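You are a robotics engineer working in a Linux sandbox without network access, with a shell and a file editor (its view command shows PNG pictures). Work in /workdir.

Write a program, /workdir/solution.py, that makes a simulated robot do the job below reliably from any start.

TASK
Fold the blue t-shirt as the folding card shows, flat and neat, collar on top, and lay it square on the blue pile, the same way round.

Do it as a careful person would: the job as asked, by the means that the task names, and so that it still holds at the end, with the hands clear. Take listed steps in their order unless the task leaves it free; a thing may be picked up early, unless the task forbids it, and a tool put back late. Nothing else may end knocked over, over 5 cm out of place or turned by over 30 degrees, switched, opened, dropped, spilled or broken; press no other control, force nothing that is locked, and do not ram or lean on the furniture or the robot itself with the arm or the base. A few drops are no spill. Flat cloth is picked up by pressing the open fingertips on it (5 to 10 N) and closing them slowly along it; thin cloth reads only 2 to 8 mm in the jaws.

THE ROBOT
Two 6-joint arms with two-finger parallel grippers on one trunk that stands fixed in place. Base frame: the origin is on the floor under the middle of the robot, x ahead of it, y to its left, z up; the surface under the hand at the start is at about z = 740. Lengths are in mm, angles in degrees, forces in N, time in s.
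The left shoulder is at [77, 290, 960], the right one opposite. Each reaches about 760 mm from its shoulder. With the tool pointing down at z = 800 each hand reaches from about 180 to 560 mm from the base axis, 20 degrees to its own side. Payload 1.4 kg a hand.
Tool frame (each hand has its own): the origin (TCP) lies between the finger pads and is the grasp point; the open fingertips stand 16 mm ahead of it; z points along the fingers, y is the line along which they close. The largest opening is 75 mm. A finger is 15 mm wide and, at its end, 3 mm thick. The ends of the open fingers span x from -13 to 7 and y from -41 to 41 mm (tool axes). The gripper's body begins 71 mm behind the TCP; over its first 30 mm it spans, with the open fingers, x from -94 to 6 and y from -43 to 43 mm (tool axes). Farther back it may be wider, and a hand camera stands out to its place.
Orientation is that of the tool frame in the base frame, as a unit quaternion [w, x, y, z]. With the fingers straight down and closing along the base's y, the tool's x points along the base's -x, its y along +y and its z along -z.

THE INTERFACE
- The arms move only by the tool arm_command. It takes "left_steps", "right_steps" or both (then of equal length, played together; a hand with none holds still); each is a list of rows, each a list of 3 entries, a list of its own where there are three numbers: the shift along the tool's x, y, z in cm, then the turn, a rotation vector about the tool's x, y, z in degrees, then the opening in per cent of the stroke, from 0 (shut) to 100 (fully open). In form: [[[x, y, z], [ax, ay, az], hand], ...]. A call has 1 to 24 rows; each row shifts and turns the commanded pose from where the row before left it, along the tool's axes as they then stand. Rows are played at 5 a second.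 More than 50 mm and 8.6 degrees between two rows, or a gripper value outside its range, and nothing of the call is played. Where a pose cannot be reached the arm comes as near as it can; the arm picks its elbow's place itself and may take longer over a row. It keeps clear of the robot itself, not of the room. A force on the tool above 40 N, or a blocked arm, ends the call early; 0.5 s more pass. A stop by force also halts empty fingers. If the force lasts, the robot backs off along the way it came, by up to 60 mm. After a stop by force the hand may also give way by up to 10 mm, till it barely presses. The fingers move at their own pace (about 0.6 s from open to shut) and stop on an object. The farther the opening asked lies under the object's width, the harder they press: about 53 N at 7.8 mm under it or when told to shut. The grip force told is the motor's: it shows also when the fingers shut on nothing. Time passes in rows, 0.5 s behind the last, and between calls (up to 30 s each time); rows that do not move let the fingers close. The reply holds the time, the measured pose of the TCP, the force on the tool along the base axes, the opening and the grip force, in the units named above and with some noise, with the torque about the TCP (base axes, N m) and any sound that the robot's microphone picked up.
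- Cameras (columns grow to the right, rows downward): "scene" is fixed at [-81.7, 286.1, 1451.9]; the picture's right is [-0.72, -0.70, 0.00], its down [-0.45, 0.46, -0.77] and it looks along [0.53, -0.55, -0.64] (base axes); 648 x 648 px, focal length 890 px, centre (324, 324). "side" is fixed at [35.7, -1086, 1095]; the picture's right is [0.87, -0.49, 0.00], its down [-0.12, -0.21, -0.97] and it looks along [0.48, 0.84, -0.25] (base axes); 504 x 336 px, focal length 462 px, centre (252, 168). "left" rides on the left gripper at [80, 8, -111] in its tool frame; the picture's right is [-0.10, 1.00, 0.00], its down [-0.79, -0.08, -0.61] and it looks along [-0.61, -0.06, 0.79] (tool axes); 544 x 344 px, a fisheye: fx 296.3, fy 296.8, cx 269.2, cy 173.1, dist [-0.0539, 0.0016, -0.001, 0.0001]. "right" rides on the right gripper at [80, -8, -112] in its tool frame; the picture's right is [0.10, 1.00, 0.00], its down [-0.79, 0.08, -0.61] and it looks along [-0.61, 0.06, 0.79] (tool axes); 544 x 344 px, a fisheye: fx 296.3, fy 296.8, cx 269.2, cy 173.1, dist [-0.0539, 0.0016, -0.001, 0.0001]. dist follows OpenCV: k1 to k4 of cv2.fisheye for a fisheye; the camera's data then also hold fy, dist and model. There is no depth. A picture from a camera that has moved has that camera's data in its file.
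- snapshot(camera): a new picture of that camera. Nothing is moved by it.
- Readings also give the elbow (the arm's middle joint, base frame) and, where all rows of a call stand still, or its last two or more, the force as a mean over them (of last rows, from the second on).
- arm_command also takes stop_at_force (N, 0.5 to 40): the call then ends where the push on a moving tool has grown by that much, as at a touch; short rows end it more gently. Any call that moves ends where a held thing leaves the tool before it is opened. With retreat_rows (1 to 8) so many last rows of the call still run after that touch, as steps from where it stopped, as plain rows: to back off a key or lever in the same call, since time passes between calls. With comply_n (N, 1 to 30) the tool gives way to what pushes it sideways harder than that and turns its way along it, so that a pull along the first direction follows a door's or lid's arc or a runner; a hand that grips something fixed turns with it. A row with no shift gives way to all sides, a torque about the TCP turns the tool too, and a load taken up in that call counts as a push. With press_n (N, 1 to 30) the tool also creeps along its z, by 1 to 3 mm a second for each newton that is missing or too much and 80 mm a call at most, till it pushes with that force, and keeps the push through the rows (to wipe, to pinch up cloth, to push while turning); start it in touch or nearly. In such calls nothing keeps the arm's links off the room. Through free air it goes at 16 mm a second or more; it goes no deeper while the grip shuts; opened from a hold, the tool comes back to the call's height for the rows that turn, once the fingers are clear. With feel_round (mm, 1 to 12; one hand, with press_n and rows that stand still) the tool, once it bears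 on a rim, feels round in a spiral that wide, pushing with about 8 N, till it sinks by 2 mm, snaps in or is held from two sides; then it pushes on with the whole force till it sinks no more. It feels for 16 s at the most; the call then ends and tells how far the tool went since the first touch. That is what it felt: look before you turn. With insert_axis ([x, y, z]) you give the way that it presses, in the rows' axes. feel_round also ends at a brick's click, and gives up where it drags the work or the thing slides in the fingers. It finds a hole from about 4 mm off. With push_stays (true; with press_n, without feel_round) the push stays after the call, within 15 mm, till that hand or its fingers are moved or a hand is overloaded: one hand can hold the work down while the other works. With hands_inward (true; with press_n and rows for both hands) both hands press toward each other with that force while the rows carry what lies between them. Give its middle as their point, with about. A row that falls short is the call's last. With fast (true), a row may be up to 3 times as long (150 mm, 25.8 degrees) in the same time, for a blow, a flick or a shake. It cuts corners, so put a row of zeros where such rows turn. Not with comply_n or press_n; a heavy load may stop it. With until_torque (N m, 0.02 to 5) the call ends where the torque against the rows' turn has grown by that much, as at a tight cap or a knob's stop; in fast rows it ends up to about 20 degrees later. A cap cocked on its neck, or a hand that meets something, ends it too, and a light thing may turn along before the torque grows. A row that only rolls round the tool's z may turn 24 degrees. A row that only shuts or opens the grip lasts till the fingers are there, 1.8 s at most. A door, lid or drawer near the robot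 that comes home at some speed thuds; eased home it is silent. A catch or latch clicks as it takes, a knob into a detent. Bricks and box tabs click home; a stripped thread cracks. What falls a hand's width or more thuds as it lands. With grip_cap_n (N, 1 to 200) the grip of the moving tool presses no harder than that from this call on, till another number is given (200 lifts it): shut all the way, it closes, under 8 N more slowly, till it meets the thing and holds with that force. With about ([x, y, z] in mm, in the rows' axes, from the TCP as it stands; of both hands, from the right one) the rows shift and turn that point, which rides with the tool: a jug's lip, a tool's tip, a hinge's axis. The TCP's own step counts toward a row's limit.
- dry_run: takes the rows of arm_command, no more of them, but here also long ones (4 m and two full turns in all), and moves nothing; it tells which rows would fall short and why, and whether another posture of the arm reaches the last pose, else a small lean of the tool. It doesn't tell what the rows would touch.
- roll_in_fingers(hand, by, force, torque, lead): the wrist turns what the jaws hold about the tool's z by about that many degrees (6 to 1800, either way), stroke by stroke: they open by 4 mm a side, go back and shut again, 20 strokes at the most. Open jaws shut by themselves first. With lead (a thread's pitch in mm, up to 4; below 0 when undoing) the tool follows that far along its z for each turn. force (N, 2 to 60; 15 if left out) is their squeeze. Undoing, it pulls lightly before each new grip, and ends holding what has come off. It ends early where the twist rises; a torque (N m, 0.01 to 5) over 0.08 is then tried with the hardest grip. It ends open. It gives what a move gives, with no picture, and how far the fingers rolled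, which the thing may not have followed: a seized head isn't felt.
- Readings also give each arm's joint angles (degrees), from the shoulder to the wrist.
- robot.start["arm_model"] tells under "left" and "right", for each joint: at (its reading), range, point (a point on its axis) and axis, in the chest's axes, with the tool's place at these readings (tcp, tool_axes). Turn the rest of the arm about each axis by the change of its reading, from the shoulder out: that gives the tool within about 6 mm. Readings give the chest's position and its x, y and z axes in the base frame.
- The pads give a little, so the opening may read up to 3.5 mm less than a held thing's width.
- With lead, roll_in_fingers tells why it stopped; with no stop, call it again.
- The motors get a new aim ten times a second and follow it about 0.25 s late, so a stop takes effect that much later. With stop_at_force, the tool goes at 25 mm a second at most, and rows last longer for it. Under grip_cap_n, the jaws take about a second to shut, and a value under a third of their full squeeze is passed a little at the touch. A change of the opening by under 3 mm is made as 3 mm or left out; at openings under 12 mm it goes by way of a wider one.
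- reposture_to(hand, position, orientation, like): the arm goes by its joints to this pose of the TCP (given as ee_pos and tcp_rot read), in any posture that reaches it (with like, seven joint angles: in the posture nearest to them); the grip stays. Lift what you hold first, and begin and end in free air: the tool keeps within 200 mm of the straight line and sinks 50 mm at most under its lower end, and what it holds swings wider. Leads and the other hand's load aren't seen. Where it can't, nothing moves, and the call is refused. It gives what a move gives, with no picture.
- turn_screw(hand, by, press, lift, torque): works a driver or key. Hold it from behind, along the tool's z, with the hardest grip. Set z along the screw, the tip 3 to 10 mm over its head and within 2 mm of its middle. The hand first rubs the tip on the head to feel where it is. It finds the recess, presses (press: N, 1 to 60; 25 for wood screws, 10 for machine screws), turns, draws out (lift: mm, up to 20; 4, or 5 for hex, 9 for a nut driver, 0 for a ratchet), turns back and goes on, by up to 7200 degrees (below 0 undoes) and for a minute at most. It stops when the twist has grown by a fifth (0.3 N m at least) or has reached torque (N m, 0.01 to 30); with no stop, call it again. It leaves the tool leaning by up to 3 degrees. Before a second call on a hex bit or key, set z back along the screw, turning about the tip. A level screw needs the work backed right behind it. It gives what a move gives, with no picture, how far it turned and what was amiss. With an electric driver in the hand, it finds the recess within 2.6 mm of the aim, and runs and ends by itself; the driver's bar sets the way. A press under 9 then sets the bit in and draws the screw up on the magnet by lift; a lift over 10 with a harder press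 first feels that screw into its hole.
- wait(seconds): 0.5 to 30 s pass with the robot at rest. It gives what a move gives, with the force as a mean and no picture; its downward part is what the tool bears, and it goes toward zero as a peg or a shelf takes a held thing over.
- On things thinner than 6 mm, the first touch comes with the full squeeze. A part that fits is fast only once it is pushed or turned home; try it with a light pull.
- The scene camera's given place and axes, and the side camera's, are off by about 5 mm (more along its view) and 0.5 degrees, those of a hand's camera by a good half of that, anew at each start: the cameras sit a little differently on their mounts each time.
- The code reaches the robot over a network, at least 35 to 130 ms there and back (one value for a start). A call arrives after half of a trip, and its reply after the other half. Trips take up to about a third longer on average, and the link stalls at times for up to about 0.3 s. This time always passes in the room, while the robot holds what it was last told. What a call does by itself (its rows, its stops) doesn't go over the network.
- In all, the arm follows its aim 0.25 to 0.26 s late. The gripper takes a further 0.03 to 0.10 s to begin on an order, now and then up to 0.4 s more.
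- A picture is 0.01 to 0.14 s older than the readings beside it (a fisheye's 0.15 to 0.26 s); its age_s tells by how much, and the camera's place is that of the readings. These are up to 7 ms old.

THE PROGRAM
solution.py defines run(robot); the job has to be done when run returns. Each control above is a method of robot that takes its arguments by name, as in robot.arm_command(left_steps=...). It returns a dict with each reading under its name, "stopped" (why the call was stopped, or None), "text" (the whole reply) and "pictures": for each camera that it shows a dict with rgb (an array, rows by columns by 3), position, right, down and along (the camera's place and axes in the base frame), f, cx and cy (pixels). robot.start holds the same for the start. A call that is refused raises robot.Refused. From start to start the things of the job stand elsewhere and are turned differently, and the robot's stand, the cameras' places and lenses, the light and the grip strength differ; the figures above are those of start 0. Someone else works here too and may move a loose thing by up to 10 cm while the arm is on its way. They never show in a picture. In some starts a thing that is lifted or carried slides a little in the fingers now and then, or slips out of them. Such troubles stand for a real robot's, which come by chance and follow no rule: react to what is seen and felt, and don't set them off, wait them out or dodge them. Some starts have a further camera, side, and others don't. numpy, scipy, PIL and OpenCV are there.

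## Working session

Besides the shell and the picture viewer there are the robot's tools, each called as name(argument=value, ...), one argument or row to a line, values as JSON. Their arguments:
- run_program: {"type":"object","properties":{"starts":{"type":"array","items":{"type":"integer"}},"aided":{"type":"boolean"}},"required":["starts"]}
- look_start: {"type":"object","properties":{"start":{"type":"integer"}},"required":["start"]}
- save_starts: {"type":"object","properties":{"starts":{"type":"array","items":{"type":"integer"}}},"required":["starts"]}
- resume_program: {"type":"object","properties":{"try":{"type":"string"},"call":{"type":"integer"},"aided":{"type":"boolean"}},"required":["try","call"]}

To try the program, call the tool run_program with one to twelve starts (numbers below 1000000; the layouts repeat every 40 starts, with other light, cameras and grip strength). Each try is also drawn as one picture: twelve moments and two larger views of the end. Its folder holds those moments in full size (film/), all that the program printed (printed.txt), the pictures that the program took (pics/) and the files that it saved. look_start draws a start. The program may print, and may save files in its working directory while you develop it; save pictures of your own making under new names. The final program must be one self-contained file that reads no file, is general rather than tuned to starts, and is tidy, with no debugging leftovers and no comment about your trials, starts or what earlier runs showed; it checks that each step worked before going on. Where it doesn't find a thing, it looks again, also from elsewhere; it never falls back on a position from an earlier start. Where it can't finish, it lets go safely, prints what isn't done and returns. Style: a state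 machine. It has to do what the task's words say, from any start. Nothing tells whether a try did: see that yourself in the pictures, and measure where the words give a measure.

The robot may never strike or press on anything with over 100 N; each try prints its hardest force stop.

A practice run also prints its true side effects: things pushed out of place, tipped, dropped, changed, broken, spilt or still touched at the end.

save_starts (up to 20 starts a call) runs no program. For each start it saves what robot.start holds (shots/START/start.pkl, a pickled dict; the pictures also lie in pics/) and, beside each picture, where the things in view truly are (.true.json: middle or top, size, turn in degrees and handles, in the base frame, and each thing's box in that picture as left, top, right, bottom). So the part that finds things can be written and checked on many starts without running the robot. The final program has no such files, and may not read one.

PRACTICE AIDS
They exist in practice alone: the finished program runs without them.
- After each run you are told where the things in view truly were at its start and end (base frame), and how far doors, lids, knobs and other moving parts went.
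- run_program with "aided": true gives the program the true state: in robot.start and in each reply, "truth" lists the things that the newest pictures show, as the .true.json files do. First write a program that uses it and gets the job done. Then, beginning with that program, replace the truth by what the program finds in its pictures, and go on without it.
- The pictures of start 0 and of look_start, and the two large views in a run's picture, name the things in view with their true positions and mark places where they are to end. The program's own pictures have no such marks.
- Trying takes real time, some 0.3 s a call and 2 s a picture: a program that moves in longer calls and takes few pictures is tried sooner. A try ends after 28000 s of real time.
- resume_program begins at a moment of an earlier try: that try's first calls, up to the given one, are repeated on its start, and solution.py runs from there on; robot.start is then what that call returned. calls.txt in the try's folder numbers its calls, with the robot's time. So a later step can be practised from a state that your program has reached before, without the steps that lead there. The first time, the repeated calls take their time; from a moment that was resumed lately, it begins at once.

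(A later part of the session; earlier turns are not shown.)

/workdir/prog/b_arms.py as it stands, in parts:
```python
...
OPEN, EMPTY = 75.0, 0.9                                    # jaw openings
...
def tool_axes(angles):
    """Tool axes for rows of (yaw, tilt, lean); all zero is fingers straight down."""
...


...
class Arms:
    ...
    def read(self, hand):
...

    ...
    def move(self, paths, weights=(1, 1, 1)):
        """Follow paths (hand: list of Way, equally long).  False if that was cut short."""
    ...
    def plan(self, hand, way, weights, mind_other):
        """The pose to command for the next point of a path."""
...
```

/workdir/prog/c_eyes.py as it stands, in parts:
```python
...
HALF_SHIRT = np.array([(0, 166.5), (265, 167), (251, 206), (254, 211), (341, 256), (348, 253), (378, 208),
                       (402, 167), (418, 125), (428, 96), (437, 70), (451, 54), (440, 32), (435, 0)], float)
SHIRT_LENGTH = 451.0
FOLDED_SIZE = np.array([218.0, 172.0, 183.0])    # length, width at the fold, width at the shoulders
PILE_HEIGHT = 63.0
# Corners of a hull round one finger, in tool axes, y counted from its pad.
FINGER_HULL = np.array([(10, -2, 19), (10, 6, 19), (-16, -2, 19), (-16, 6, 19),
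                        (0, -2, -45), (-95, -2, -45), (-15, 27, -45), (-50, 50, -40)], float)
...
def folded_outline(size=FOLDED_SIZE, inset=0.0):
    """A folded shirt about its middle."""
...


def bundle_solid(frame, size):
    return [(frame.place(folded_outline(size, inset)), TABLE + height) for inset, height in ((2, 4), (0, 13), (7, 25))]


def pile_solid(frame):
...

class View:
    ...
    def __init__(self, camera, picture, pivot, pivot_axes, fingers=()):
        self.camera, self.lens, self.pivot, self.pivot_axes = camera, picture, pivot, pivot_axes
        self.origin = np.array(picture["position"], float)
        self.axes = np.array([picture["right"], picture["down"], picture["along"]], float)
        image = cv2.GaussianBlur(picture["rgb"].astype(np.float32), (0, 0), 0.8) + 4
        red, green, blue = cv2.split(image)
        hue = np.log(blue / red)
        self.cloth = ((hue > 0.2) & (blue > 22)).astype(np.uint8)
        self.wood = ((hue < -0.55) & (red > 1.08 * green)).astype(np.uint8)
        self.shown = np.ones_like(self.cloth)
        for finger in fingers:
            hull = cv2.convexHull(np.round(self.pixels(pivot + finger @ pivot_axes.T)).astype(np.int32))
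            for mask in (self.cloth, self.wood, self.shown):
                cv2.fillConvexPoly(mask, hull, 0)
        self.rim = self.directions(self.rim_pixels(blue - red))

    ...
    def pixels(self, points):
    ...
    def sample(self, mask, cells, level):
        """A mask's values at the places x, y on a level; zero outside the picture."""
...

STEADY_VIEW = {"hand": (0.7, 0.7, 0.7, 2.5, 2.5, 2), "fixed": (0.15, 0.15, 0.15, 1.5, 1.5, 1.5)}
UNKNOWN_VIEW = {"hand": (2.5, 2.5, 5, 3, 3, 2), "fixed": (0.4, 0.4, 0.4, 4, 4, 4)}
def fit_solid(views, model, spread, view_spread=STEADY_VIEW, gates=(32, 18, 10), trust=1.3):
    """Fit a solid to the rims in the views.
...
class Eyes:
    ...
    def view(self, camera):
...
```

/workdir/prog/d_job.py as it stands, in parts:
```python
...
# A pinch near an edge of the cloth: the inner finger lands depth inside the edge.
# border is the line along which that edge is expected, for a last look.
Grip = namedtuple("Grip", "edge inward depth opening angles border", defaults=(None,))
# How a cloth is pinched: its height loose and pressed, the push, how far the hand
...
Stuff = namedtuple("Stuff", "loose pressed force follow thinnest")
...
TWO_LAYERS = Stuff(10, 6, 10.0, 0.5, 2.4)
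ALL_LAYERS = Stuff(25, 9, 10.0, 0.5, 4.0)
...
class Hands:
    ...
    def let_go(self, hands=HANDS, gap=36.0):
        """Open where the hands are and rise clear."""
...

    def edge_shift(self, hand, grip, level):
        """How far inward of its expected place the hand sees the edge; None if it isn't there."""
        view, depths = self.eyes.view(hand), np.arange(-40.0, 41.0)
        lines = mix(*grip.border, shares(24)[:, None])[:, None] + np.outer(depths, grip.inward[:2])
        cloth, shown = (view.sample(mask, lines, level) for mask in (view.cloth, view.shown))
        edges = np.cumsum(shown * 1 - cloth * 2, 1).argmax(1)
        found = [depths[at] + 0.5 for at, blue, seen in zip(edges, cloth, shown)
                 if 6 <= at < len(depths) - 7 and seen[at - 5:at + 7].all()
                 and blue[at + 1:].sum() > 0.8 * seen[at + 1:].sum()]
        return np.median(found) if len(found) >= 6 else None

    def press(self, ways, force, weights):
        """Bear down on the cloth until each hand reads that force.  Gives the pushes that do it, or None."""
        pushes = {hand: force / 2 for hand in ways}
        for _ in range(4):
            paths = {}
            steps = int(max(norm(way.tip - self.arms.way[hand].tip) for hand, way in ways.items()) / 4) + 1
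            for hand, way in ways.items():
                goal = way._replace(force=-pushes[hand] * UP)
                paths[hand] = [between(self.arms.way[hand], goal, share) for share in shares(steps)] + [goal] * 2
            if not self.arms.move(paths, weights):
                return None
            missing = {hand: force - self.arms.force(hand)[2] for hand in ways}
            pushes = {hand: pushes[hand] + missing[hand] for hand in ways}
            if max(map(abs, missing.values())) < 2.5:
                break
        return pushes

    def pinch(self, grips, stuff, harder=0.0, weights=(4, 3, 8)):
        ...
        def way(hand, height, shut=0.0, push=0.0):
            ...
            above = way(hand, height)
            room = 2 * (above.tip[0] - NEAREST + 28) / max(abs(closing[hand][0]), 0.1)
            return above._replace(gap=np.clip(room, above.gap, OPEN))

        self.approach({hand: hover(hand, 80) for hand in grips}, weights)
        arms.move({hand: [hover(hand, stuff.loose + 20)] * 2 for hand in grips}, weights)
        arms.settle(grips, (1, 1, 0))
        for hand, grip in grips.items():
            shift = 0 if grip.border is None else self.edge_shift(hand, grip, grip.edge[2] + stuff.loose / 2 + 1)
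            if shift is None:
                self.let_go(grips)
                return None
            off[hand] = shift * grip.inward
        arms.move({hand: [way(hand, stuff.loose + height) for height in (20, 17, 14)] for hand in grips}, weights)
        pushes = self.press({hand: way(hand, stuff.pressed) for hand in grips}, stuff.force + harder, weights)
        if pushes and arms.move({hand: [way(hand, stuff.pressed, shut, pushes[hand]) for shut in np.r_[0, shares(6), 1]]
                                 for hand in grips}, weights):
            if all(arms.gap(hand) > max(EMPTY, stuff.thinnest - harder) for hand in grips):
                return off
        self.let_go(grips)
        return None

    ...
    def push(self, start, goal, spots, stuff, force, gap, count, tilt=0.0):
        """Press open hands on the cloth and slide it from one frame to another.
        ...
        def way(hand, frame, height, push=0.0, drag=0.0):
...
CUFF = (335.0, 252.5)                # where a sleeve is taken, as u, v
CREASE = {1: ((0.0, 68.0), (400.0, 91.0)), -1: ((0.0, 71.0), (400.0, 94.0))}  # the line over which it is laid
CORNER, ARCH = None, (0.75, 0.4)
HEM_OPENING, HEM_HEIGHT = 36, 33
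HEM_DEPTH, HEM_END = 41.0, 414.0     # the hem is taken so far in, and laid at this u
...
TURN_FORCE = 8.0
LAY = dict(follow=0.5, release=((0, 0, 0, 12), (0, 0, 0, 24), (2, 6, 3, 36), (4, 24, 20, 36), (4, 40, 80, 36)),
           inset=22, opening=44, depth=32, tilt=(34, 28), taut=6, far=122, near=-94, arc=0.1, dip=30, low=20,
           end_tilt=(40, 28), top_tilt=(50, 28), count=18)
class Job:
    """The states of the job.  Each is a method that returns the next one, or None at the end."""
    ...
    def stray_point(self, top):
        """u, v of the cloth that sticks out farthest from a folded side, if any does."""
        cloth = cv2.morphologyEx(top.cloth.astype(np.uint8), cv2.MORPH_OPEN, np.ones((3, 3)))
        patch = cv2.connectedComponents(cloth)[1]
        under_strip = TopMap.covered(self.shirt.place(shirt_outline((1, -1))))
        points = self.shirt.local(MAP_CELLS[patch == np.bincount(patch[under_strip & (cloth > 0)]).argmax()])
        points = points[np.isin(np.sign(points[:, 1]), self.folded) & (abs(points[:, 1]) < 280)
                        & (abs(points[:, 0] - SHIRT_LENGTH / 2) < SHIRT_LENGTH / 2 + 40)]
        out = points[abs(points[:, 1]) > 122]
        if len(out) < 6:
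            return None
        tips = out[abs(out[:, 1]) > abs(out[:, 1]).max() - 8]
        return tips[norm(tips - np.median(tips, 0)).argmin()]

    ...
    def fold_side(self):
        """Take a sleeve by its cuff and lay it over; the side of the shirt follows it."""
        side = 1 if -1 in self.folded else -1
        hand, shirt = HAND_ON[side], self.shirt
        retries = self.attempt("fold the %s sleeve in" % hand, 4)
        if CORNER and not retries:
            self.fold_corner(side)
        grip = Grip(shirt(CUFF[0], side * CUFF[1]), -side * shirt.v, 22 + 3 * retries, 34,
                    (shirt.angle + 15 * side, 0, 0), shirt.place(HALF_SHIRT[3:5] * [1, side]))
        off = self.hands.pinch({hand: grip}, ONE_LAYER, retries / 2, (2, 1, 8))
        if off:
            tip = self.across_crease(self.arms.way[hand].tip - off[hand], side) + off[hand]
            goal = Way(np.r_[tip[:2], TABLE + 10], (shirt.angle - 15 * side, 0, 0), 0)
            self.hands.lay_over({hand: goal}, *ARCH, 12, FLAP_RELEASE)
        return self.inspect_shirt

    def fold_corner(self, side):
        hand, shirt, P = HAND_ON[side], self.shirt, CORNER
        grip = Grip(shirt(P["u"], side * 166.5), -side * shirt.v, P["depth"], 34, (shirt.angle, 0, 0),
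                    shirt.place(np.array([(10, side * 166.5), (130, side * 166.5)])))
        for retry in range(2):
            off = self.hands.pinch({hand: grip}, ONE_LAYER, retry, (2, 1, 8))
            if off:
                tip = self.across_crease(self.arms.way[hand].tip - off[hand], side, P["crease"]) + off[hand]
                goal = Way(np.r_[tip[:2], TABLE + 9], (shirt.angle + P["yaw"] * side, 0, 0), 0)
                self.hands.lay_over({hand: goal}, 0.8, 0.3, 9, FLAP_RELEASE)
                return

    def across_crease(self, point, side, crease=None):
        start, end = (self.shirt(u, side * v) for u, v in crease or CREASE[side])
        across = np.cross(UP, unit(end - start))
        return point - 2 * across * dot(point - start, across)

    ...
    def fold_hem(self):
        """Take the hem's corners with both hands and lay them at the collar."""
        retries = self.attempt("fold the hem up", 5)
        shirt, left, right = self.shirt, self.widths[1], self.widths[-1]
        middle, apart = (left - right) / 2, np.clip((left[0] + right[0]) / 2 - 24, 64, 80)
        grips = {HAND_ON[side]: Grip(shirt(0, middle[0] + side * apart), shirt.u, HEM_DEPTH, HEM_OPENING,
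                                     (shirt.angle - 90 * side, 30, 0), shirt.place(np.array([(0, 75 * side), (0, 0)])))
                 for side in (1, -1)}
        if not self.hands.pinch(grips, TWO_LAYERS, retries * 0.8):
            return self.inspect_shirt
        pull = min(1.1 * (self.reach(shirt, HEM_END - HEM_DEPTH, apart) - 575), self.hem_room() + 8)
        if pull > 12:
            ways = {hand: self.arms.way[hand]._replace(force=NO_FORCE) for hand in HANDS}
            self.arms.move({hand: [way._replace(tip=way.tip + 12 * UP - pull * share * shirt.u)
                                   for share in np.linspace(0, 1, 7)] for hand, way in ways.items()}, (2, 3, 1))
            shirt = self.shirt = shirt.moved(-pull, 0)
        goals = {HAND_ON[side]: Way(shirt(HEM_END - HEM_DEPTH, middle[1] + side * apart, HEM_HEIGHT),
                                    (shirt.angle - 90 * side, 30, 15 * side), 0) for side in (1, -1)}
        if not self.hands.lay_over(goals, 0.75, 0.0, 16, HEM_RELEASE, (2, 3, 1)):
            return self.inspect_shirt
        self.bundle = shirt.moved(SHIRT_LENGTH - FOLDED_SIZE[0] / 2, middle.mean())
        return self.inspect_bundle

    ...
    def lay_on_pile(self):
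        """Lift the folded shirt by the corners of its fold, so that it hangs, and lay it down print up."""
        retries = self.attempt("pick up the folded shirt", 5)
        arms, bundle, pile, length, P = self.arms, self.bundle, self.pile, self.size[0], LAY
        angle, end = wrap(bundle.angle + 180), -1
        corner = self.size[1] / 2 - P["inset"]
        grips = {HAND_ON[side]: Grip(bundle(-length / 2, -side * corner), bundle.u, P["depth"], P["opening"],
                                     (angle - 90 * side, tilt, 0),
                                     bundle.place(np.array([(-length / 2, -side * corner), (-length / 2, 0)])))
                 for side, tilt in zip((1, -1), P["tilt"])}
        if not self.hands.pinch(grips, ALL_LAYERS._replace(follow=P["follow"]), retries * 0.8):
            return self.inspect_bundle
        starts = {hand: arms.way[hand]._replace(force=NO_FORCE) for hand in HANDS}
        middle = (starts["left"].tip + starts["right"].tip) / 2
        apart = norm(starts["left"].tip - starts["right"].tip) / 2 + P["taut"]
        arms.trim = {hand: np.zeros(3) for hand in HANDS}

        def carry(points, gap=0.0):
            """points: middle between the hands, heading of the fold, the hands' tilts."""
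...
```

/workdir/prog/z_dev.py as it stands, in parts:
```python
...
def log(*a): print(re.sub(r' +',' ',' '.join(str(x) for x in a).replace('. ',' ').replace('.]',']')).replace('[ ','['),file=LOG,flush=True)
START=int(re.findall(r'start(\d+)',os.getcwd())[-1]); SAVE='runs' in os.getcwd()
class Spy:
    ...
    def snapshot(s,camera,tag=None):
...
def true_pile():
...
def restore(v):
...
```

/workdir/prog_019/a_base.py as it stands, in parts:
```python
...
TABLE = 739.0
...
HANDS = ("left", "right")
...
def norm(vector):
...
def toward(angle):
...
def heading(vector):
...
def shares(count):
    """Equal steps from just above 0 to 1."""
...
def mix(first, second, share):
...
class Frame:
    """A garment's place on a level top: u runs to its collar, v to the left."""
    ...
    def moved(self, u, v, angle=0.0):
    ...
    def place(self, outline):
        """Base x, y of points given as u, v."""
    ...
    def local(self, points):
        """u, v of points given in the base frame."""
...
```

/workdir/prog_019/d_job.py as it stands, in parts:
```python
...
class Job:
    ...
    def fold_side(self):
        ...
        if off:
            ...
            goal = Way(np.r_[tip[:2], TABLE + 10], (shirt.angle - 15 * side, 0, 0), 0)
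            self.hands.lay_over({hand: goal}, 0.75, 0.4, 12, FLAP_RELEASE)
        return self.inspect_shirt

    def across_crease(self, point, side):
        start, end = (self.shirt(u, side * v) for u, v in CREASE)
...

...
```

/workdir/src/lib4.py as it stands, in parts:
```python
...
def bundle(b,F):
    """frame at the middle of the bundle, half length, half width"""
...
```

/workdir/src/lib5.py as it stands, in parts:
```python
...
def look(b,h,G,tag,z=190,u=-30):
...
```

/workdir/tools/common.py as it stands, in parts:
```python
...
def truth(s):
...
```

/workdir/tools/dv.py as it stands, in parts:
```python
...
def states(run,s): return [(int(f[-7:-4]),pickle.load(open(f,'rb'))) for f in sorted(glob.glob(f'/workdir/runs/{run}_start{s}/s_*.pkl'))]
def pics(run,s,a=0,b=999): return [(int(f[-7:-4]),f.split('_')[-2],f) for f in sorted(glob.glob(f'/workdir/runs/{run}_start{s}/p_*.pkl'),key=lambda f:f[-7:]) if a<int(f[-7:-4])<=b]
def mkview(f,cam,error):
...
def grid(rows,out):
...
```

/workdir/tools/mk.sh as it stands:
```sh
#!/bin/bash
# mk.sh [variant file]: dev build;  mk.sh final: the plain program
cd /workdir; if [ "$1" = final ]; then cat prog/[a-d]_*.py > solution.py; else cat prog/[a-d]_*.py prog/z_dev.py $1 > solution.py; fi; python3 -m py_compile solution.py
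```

View /workdir/v/a.png

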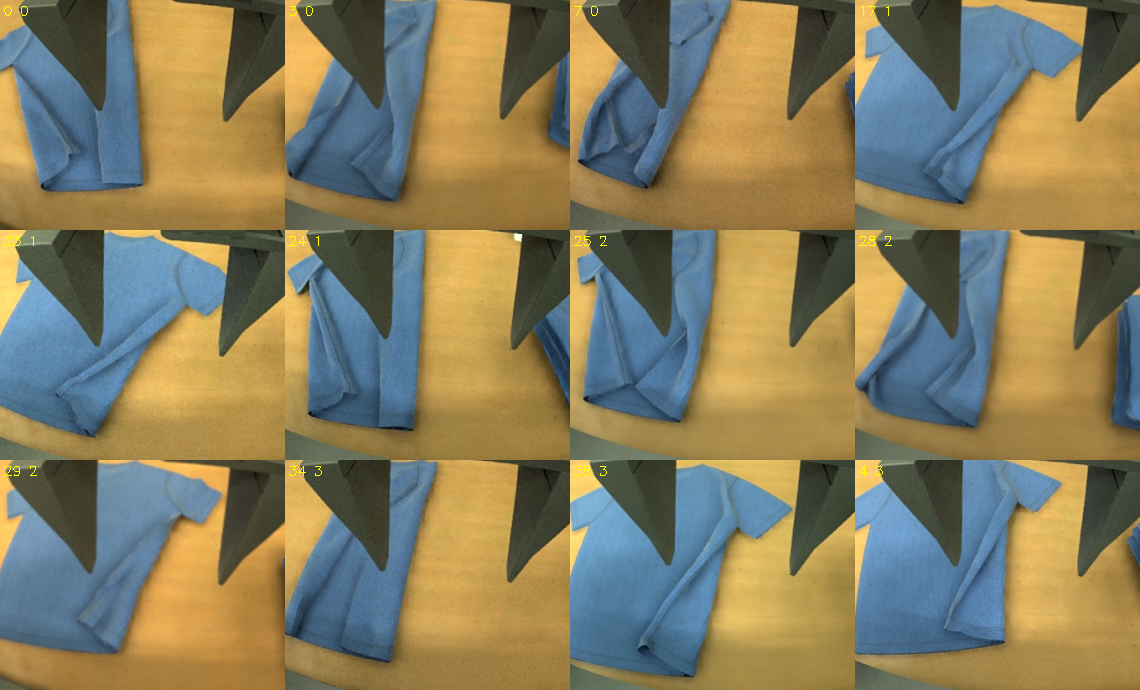

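```bash
cd /workdir; python3 tools/pin.py 021 fold_side 17 29 0 24 | cut -c1-130; echo; python3 tools/pin.py 020 fold_side 17 29 0 24 28| cut -c1-130; awk '/== fold_side/{n++} n==2' runs/021_start17/log.txt | head -12 | cut -c1-150;  python3 tools/hov.py v/a.png 021 17:fold_side:1 29:fold_side:1 23:fold_side:1 25:fold_side:-2
```

```text
17 r 541 -211 741 A -16 2 0 sh 1.5 | e 1 0 -2 r 1 0 0 F ['7', '7'] | e -3 -13 -2 F 5 g0.0 -> 3.0
17 r 545 -207 742 A -15 4 0 sh 4.0 | e -5 -1 -2 r 1 -1 0 F ['9'] | e -8 -6 -1 F 4 g0.0 -> 
17 r 546 -206 742 A -15 4 0 sh 1.5 | e -3 -1 -2 r 1 -1 0 F ['7'] | e -5 -6 -2 F 8 g0.0 -> 
17 r 547 -206 742 A -15 4 0 sh 1.5 | e 4 1 -2 r 1 0 0 F ['8'] | e 0 -11 -1 F 7 g0.0 -> 
29 r 586 -189 744 A -11 17 0 sh 0.0 | e 0 0 -3 r 1 -1 -1 F ['8', '7'] | e -2 -9 -3 F 6 g0.0 -> 4.6
29 r 583 -186 744 A -11 16 0 sh 6.5 | e -6 -3 -2 r 0 -1 -1 F ['6', '10'] | e -6 -9 -2 F 7 g0.0 -> 
29 r 582 -186 744 A -12 15 0 sh 6.5 | e -1 -4 -3 r 0 -1 -1 F ['6', '11'] | e -2 -10 -2 F 9 g0.0 -> 
29 r 583 -183 744 A -11 16 0 sh 6.5 | e -4 -2 -2 r 0 -1 -1 F ['7', '10'] | e -5 -8 -1 F 7 g0.0 -> 
0 r 616 -234 744 A -7 19 0 sh -2.5 | e -1 1 2 r -1 0 0 F ['8', '9', '6'] | e -2 -6 2 F 8 g2.1 -> 1.8
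0 l 531 266 741 A 27 2 0 sh -6.5 | e 1 0 -1 r -1 -1 0 F ['9', '6', '10'] | e -3 5 -1 F 7 g0.0 -> 2.6
0 l 528 269 741 A 28 2 0 sh -11.5 | e -5 2 -1 r -1 -1 0 F ['8'] | e -9 7 0 F 8 g0.8 -> 
0 l 525 269 741 A 29 0 0 sh -6.5 | e -2 2 0 r -1 0 -1 F ['9'] | e -5 7 0 F 8 g0.0 -> 
0 l 525 268 741 A 29 0 0 sh -8.5 | e 1 1 -1 r -1 0 0 F ['8'] | e -4 7 0 F 8 g0.8 -> 
24 r 561 -226 743 A -10 10 0 sh -4.5 | e 1 0 0 r 1 0 0 F ['9', '8'] | e -1 -5 0 F 5 g2.3 -> 0.0
24 l 519 267 741 A 20 0 0 sh 2.5 | e -1 1 -2 r -1 0 0 F ['10', '6'] | e -4 8 -2 F 7 g0.0 -> 2.5

17 r 542 -212 741 A -16 2 0 sh 0.5 | e 0 -1 -2 r 1 0 0 F ['6', '7'] | e -3 -4 -1 F 10 g2.1 -> 2.1
17 l 555 288 742 A 15 6 0 sh -1.5 | e 0 2 -1 r -1 0 1 F ['5', '8'] | e -3 7 -1 F 7 g1.6 -> 1.4
29 r 587 -192 744 A -11 17 0 sh 4.5 | e -2 -3 -2 r 1 -1 -1 F ['8'] | e -3 -7 -1 F 4 g1.6 -> 1.6
29 l 558 315 742 A 17 4 0 sh -22.5 | e 1 0 -2 r -1 0 0 F ['5', '9'] | e -2 3 -1 F 7 g1.6 -> 1.6
0 r 614 -232 744 A -5 18 0 sh 1.5 | e -3 -2 0 r 1 -1 -1 F ['5', '10'] | e -4 -8 1 F 8 g1.8 -> 1.8
0 l 536 266 742 A 27 4 0 sh -0.5 | e -2 0 -1 r 1 -1 1 F ['6', '9'] | e -6 8 -1 F 8 g2.3 -> 2.1
24 r 561 -226 743 A -10 10 0 sh -5.5 | e 2 2 1 r 1 0 0 F ['6'] | e -1 -3 0 F 7 g2.5 -> 2.3
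24 l 530 267 741 A 19 1 0 sh 0.5 | e 4 0 -1 r -1 0 0 F ['6'] | e 0 6 -1 F 7 g1.6 -> 1.4
28 r 545 -233 742 A -12 4 0 sh -3.5 | e 3 -2 0 r 1 0 0 F ['6'] | e -1 -8 0 F 8 g0.7 -> 
28 r 541 -229 741 A -13 2 0 sh 2.5 | e -1 -3 -1 r 1 0 -1 F ['4', '9'] | e -2 -8 0 F 9 g2.1 -> 2.1
28 l 530 266 741 A 17 0 0 sh -8.5 | e 3 -2 0 r -1 0 0 F ['6'] | e 2 1 0 F 4 g2.3 -> 2.3
== fold_side call 24 t34 real184
 #25 travel t39 | r [545 -211 820] A[-15 7 0] e[2 1 1] r[1 0 0] F[-8 -1 0] g72.9 | l [300 330 910] A[0 0 0] e[-2 1 -2] r[-1 -0 0] F[-3 -2 -1] g75.0 
 #26 pinch t40 | r [545 -211 763] A[-15 4 0] e[2 1 -3] r[1 -0 -0] F[-6 -1 0] g72.9 
 shift right 4.0
 #28 pinch t42 | r [545 -207 757] A[-15 4 0] e[-5 -2 -14] r[1 -1 -1] F[0 -1 0] g34.0 
 #29 press t44 | r [545 -207 742] A[-15 4 0] e[-5 -1 -2] r[1 -1 -0] F[6 0 9] g33.8 
 #30 pinch t46 | r [549 -191 742] A[-15 4 0] e[-8 -6 -1] r[-1 -1 -0] F[-6 -2 4] g0.0 
 #31 let_go t48 | r [549 -191 812] A[-15 8 0] e[-1 -1 -3] r[-1 -1 0] F[5 1 0] g36.1 
== inspect_shirt call 31 t48 real266
 #32 travel t51 | r [240 -101 939] A[0 0 0] e[1 1 1] r[-0 0 0] F[3 2 2] g72.9 | l [240 169 939] A[0 0 0] e[-2 2 0] r[0 -0 0] F[-2 1 -2] g75.0 
 search [204 56] -3 0.84
 search [224 124] -12 0.73
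```

View /workdir/v/a.png

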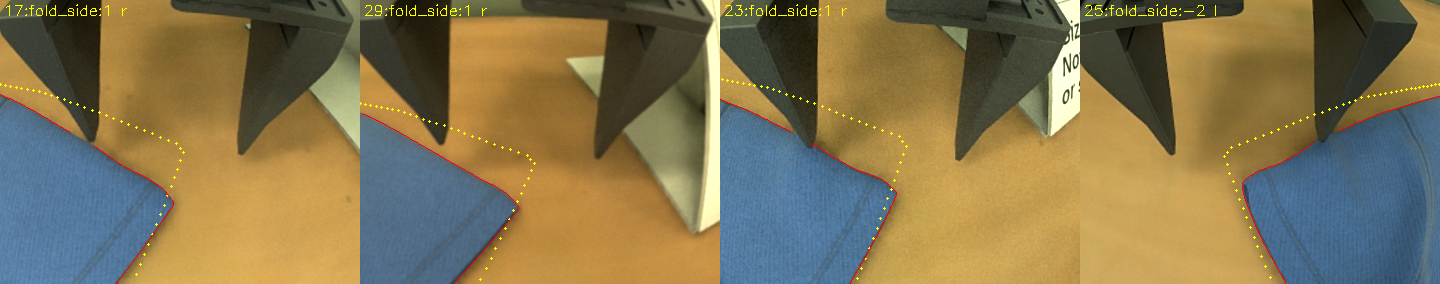

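```bash
cd /workdir; python3 - <<'EOF'
p='prog/c_eyes.py'; s=open(p).read()
s=s.replace('''        self.shown = np.ones_like(self.cloth)
''','''        self.white = ((hue > -0.45) & (red > 1.9 * np.median(np.r_[red[self.cloth > 0], 60]))).astype(np.uint8)
        self.shown = np.ones_like(self.cloth)
''').replace("for mask in (self.cloth, self.wood, self.shown):","for mask in (self.cloth, self.wood, self.white, self.shown):")
s=s.replace('''def bundle_solid(frame, size):
    return [(frame.place(folded_outline(size, inset)), TABLE + height) for inset, height in ((2, 4), (0, 13), (7, 25))]
''','''def bundle_solid(frame, size):
    return [(frame.place(folded_outline(size, inset)), frame.origin[2] + height)
            for inset, height in ((2, 4), (0, 13), (7, 25))]
''')
s=s.replace('''STEADY_VIEW = {''','''def find_print(views, pile):
    """A frame in the middle of the print on top of the pile, with u across its lines; None without one."""
    steps = np.arange(-110.0, 111.0, 1.5)
    cells = pile.place(np.stack(np.meshgrid(steps, steps), -1))
    level = pile.origin[2] + PRINT_HEIGHT
    cloth, white = (np.any([view.sample(getattr(view, name), cells, level) for view in views], 0)
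                    for name in ("cloth", "white"))
    on_cloth = cv2.morphologyEx(np.uint8(cloth & ~white), cv2.MORPH_CLOSE, np.ones((13, 13))) > 0
    points = cells[white & on_cloth]
    if len(points) < 250:
        return None

    def sharpness(frame):
        counts = np.bincount((frame.local(points)[:, 0] / 3 + 60).astype(int))
        return np.sum(np.diff(counts) ** 2) + np.sum(counts ** 2)

    frame = max((pile.moved(0, 0, angle) for angle in np.arange(-25, 25.1, 1)), key=sharpness)
    return frame.moved(*np.percentile(frame.local(points), (1, 99), 0).mean(0))


STEADY_VIEW = {''')
s=s.replace("PILE_HEIGHT = 63.0\n","PILE_HEIGHT = 63.0\nPRINT_HEIGHT = 20.0                              # of a folded shirt's top over what it lies on\n")
open(p,'w').write(s)
EOF
cat > tools/t23.py <<'EOF'
import sys; sys.path.insert(0,'/workdir/tools'); from dv import *
ims=[]
for a in sys.argv[1:]:
    run,s=a.split(':'); st=states(run,s); n,d=[x for x in st if x[1]['name']=='inspect_pile'][0]; J=restore(d['job']); err=restore(d['eyes'])['error']; P=J['pile']
    vs=[mkview(f,c,err) for k,c,f in pics(run,s,n,n+8) if 'inspect_pile' in f][:3]
    F=find_print(vs[1:],P); t=vs[-1].lens['truth']['shirt']; C=np.array(t['corners']); c=P.local(C); o=np.argsort(c[:,0]); fold=C[o[:2]].mean(0); neck=np.array(t['neck'])
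    G=F.moved(-8,0); G=Frame(G.origin,G.angle,P.origin[2]); size=J['size']+[0,0,10]
    x=fit_solid(vs,lambda x:bundle_solid(G.moved(*x[:3]),size+x[3:])+pile_solid(P),(8,5,2,12,12,15),trust=2)[0]; B=G.moved(*x[:3]); sz=size+x[3:]
    print(a,'print',P.local(F.origin).round(),round(F.angle-P.angle),'| true ang',round(heading(neck-fold)-P.angle),'neck in print',F.local(neck).round(),'fold',F.local(fold).round(),'| fit',P.local(B.origin).round(),round(B.angle-P.angle),sz.round(),'neck',B.local(neck).round(),'fold',B.local(fold).round(),'L',round(J['size'][0]))
    ims.append(plan(vs,P,P.origin[2]+13,[P.place(folded_outline()),B.place(folded_outline(sz)),F.place(np.array([(-40,-55),(40,-55),(40,55),(-40,55)]))],(-160,160,-150,150),1.))
grid([ims[i:i+4] for i in range(0,len(ims),4)],'v/a.png')
EOF
python3 tools/t23.py 020:{0,7,24,25,28,29,38,4} 019:{0,4,7,23,25,28,34,38}
```

```text
020:0 print [-37. -12.] 10 | true ang 4 neck in print [110.  13.] fold [-94.  35.] | fit [-26.  -1.] 7 [222. 151. 207.] neck [97. 10.] fold [-108.   20.] L 234
020:7 print [-33.  16.] 4 | true ang 6 neck in print [114.  -4.] fold [-97. -10.] | fit [-22.   4.] 4 [222. 170. 198.] neck [104.   8.] fold [-108.    3.] L 234
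020:24 print [-34. -27.] 0 | true ang -11 neck in print [115. -19.] fold [-85.  22.] | fit [-23. -24.] -4 [214. 143. 192.] neck [105. -14.] fold [-97.  11.] L 230
020:25 print [-43.   4.] 7 | true ang 7 neck in print [121.   5.] fold [-82.   6.] | fit [-20.  -1.] 5 [219. 173. 215.] neck [99. 16.] fold [-105.   10.] L 228
020:28 print [-35. -10.] 4 | true ang -2 neck in print [122.  -1.] fold [-83.  19.] | fit [-20. -10.] 1 [217. 168. 208.] neck [107.   5.] fold [-99.  15.] L 229
020:29 print [-41.  29.] -8 | true ang -3 neck in print [125. -10.] fold [-73. -27.] | fit [-25.  10.] -2 [205. 191. 228.] neck [108.  -4.] fold [-92.  -1.] L 221
020:38 print [-12.  12.] -1 | true ang -4 neck in print [122. -25.] fold [-93. -13.] | fit [-3. -3.] 4 [225. 165. 234.] neck [112. -20.] fold [-101.    9.] L 235
020:4 print [-54.  34.] 1 | true ang 5 neck in print [130.  -5.] fold [-83. -19.] | fit [-32.  19.] 4 [214. 179. 188.] neck [109.   4.] fold [-104.    2.] L 229
019:0 print [-11. -15.] 3 | true ang 3 neck in print [107.  17.] fold [-98.  18.] | fit [-10. -18.] 6 [222. 162. 221.] neck [107.  15.] fold [-98.  27.] L 229
019:4 print [-30.  32.] 3 | true ang 6 neck in print [135.  -9.] fold [-78. -22.] | fit [-12.  11.] 4 [218. 207. 206.] neck [118.  10.] fold [-95.   1.] L 226
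019:7 print [-40. -13.] -3 | true ang -7 neck in print [119.  -7.] fold [-96.  10.] | fit [-38.  -9.] -1 [203. 187. 221.] neck [117. -14.] fold [-98.   8.] L 234
019:23 print [-27.  -8.] 14 | true ang 5 neck in print [122. -13.] fold [-83.  20.] | fit [-14.  -5.] 9 [220. 168. 240.] neck [109.  -2.] fold [-98.  12.] L 232
019:25 print [-34.  -0.] 0 | true ang 2 neck in print [122.   8.] fold [-82.   1.] | fit [-19. -11.] 3 [218. 178. 210.] neck [108.  14.] fold [-97.  16.] L 226
019:28 print [-12. -11.] 4 | true ang -2 neck in print [120.  -1.] fold [-90.  20.] | fit [ -9. -10.] 3 [230. 176. 214.] neck [117.  -0.] fold [-93.  18.] L 229
019:34 print [ -6. -22.] 2 | true ang 0 neck in print [129.  18.] fold [-88.  28.] | fit [  4. -20.] 0 [232. 189. 223.] neck [118.  21.] fold [-99.  23.] L 237
019:38 print [-42.  31.] 0 | true ang -3 neck in print [115. -27.] fold [-91. -17.] | fit [-37.  22.] 1 [233. 189. 186.] neck [109. -20.] fold [-97.  -5.] L 228
```

View /workdir/v/a.png

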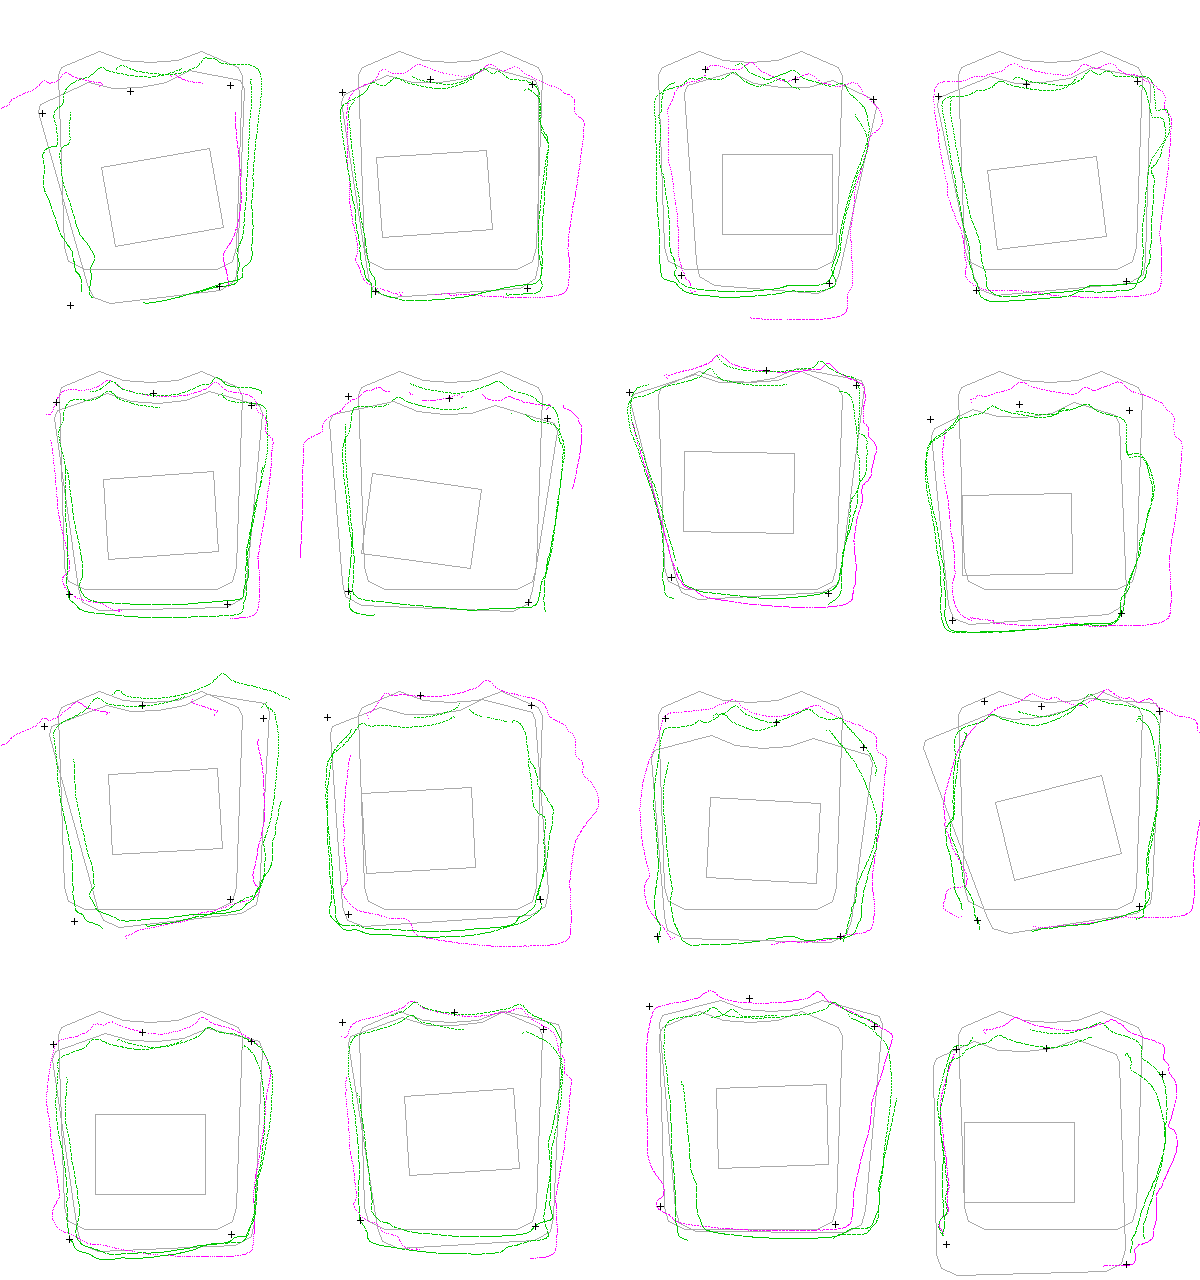

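```bash
cd /workdir; cat > tools/top.py <<'EOF'
# top.py out run:start[:k] ... : rectified views of the laid shirt (right half from the 2nd hand view, left half from the first)
import sys; sys.path.insert(0,'/workdir/tools'); from dv import *
ims=[]; K=float(os.environ.get('K',1.0)); N=int(os.environ.get('N',4))
for a in sys.argv[2:]:
    run,s,k=(a.split(':')+['-1'])[:3]; st=states(run,s); idx=[i for i,x in enumerate(st) if x[1]['name']=='inspect_pile']
    if not idx or int(k)>=len(idx): continue
    i=idx[int(k)]; n,d=st[i]; J=restore(d['job']); err=restore(d['eyes'])['error']; P=J['pile']
    vs=[mkview(f,c,err) for _,c,f in pics(run,s,n,st[i+1][0] if i+1<len(st) else 999) if 'inspect_pile' in f and c in HANDS][:2]
    uu,vv=np.meshgrid(np.arange(150,-150,-1/K),np.arange(140,-140,-1/K),indexing='ij'); cells=P.place(np.dstack([uu,vv])); acc=[]
    for v in vs:
        px=v.pixels(np.dstack([cells,np.full(uu.shape,P.origin[2]+15)])); im=cv2.remap(v.lens['rgb'][:,:,::-1].copy(),px[...,0],px[...,1],cv2.INTER_CUBIC).astype(np.float32)
        acc.append((np.clip(im*min(2.5,205/np.percentile(im.max(2),85)),0,255),v.sample(v.shown,cells,P.origin[2]+15),P.local(v.origin)[1]))
    acc.sort(key=lambda t:-t[2]); useL=np.where(acc[0][1]&acc[1][1],vv>0,acc[0][1]); im=np.ascontiguousarray(np.where(useL[...,None],acc[0][0],acc[1][0]).astype(np.uint8))
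    px=lambda q:np.c_[(140-q[:,1])*K,(150-q[:,0])*K].round().astype(np.int32)
    T=vs[-1].lens['truth']; B=Frame(T[2]['centre'],T[2]['yaw']+90) if 2 in T else P
    cv2.polylines(im,[px(P.local(B.place(np.array([(-114.5,-94.5),(114.5,-94.5),(114.5,94.5),(-114.5,94.5)]))))],1,(0,255,255))
    if 'shirt' in T:
        for p in px(P.local(np.array(T['shirt']['corners']+[T['shirt']['neck']]))): cv2.drawMarker(im,tuple(map(int,p)),(0,0,255),cv2.MARKER_CROSS,7)
    F=find_print(vs,P)
    if F and os.environ.get('PRINT'): cv2.polylines(im,[px(P.local(F.place(np.array([(-40,-55),(40,-55),(40,55),(-40,55)]))))],1,(0,255,0))
    cv2.putText(im,a,(3,13),0,.45,(0,0,0),1); ims.append(im)
grid([ims[i:i+N] for i in range(0,len(ims),N)],sys.argv[1])
EOF
PRINT=1 python3 tools/top.py v/a.png 020:{0,7,24,25,28,29,38,4} 019:{4,25,34,38}
```

```text
(no output)
```

View /workdir/v/a.png

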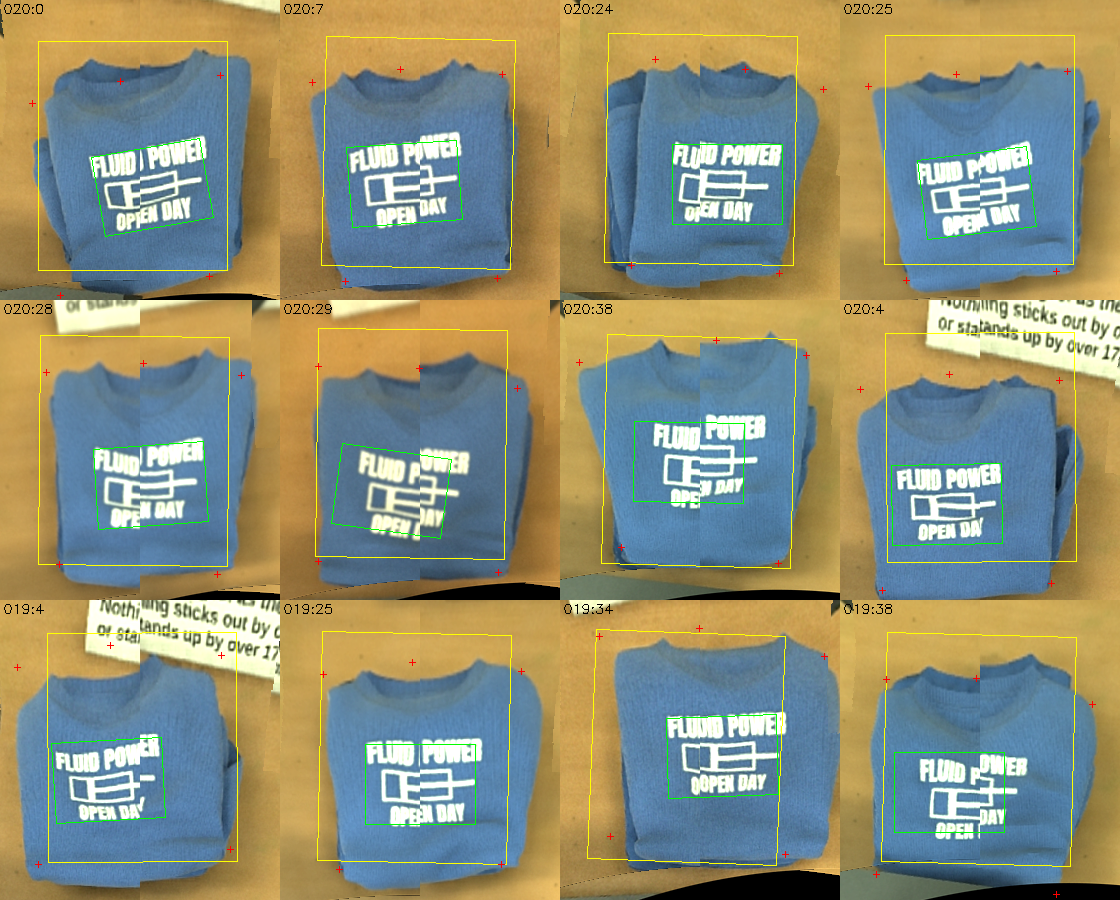

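```bash
cd /workdir; python3 - <<'EOF'
p='prog/d_job.py'; s=open(p).read()
s=s.replace('''        if CORNER and not retries:
            self.fold_corner(side)
''','')
s=s.replace(s[s.index("    def fold_corner("):s.index("    def across_crease(")],'')
s=s.replace("def across_crease(self, point, side, crease=None):","def across_crease(self, point, side):").replace("in crease or CREASE[side]","in CREASE[side]")
s=s.replace("CORNER, ARCH = None, (0.75, 0.4)\n","").replace("*ARCH, 12,","0.75, 0.4, 12,")
s=s.replace('''# border is the line along which that edge is expected, for a last look.
Grip = namedtuple("Grip", "edge inward depth opening angles border", defaults=(None,))''','''# borders are the lines along which the cloth is expected to end there, for a last look.
Grip = namedtuple("Grip", "edge inward depth opening angles borders", defaults=((),))''')
old=s[s.index("    def edge_shift("):s.index("    def press(")]
new='''    def edge_shift(self, hand, grip, level):
        """How far off its expected place the hand sees the cloth; None if its edge isn't there."""
        view, depths = self.eyes.view(hand), np.arange(-40.0, 41.0)
        normals, shifts = [], []
        for start, end in grip.borders:
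            normal = toward(heading(end - start) + 90)
            normal *= np.sign(normal @ grip.inward)
            lines = mix(start, end, shares(24)[:, None])[:, None] + np.outer(depths, normal[:2])
            cloth, shown = (view.sample(mask, lines, level) for mask in (view.cloth, view.shown))
            edges = np.cumsum(shown * 1 - cloth * 2, 1).argmax(1)
            found = [depths[at] + 0.5 for at, blue, seen in zip(edges, cloth, shown)
                     if 6 <= at < len(depths) - 7 and seen[at - 5:at + 7].all()
                     and blue[at + 1:].sum() > 0.8 * seen[at + 1:].sum()]
            if len(found) >= 6:
                normals.append(normal)
                shifts.append(np.median(found))
            elif not shifts:
                return None
        return np.linalg.pinv(normals) @ shifts

'''
s=s.replace(old,new)
old=s[s.index("            shift = 0 if grip.border is None"):s.index("        arms.move({hand: [way(hand, stuff.loose + height) for height in (20, 17, 14)]")]
new='''            if grip.borders:
                off[hand] = self.edge_shift(hand, grip, grip.edge[2] + stuff.loose / 2 + 1)
            if off[hand] is None:
                self.let_go(grips)
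                return None
'''
s=s.replace(old,new)
s=s.replace("(shirt.angle + 15 * side, 0, 0), shirt.place(HALF_SHIRT[3:5] * [1, side]))","(shirt.angle + 15 * side, 0, 0), [shirt.place(HALF_SHIRT[at:at + 2] * [1, side]) for at in (3, 5)])")
s=s.replace("shirt.place(np.array([(0, 75 * side), (0, 0)])))","[shirt.place(np.array([(0, 20 * side), (0, 80 * side)]))])")
s=s.replace("bundle.place(np.array([(-length / 2, -side * corner), (-length / 2, 0)])))","[bundle.place(np.array([(-length / 2, -side * 15), (-length / 2, -side * corner)]))])")
s=s.replace("{1: ((0.0, 68.0), (400.0, 91.0)), -1: ((0.0, 71.0), (400.0, 94.0))}","{1: ((0.0, 68.0), (400.0, 90.0)), -1: ((0.0, 70.0), (400.0, 92.0))}")
s=s.replace("out = points[abs(points[:, 1]) > 122]","out = points[abs(points[:, 1]) > mix(108, 120, points[:, 0] / SHIRT_LENGTH)]")
s=s.replace('''bundle.u, P["depth"], P["opening"],
                                     (angle - 90 * side, tilt, 0),''','''bundle.u, P["depth"] + 5 * retries, P["opening"] + 3 * retries,
                                     (angle - 90 * side, tilt, P["lean"] * side),''')
s=s.replace("LAY = dict(follow=0.5,","LAY = dict(follow=0.5, lean=0,")
s=s.replace("ALL_LAYERS._replace(follow=P[\"follow\"]), retries * 0.8","ALL_LAYERS._replace(follow=P[\"follow\"] + 0.3 * (retries % 2)), retries * 0.5")
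open(p,'w').write(s)
EOF
python3 - <<'EOF'
import sys; sys.path.insert(0,'/workdir/tools'); from dv import *
for side in (1,-1):
    R=tool_axes((0-90*side,30,3*side))[0]; y=R[:,1]; inward=np.array([-1.,0,0]); y=y*np.sign(y@inward); print(side,'inner finger direction',y.round(3))
EOF
cat > var/v22.py <<'EOF'
PLAN={0:(0,0,4),3:(1,1,6),7:(1,0,8),17:(0,1,4),23:(1,0,6),24:(0,1,8),25:(1,1,4),28:(0,0,6),29:(1,0,8),34:(1,1,4),38:(0,1,6),4:(1,0,8)}
def variant():
    global HEM_OPENING,HEM_DEPTH,HEM_HEIGHT,TWO_LAYERS,FORCE
    a,c,FORCE=PLAN[START]; log('VARIANT',a,c,FORCE)
    if a==1: HEM_OPENING,HEM_DEPTH,HEM_HEIGHT=44,36.,30; TWO_LAYERS=Stuff(10,6,10.,1.,2.0)
    if c==1: LAY.update(lean=LEAN)
LEAN=3
_hang=Job.hanging
def hanging(s):
    _hang(s)
    if s.hang%2==0:
        for h in HANDS: SPY.snapshot(h,'lay')
Job.hanging=hanging
def true_frame():
    P=true_pile(); t=SPY.truth['shirt']; C=np.array(t['corners']); C=C[np.argsort(P.local(C)[:,0])]; f,c=C[:2].mean(0),C[2:].mean(0)
    F=Frame(f,heading(c-f),802); return F.moved((F.local(np.array(t['neck']))[0]+11-6)/2,0)
_ip=Job.inspect_pile
def inspect_pile(s):
    _ip(s); s.n_ip=getattr(s,'n_ip',0)+1; P=true_pile(); F=true_frame(); log('  SQ',P.local(F.origin).round(),round(F.angle-P.angle))
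    return s.square_up if s.n_ip<3 and (s.n_ip==1 or norm(P.local(F.origin))>7 or abs(F.angle-P.angle)>3) else None
def square_up(s):
    P=true_pile(); F=true_frame()
    if s.n_ip==1 and norm(P.local(F.origin))<12: P=P.moved(0,15)
    s.hands.push(F,P,{'right':(0,0,90 if START%2 else 0)},ALL_LAYERS._replace(loose=35,pressed=12),FORCE,OPEN,8); return s.inspect_pile
Job.inspect_pile=inspect_pile; Job.square_up=square_up
EOF
```

```text
1 inner finger direction [-1.  -0.  -0.1]
-1 inner finger direction [-1.   0.  -0.1]
```

```bash
cd /workdir; tools/mk.sh var/v22.py
```

```text
(no output)
```

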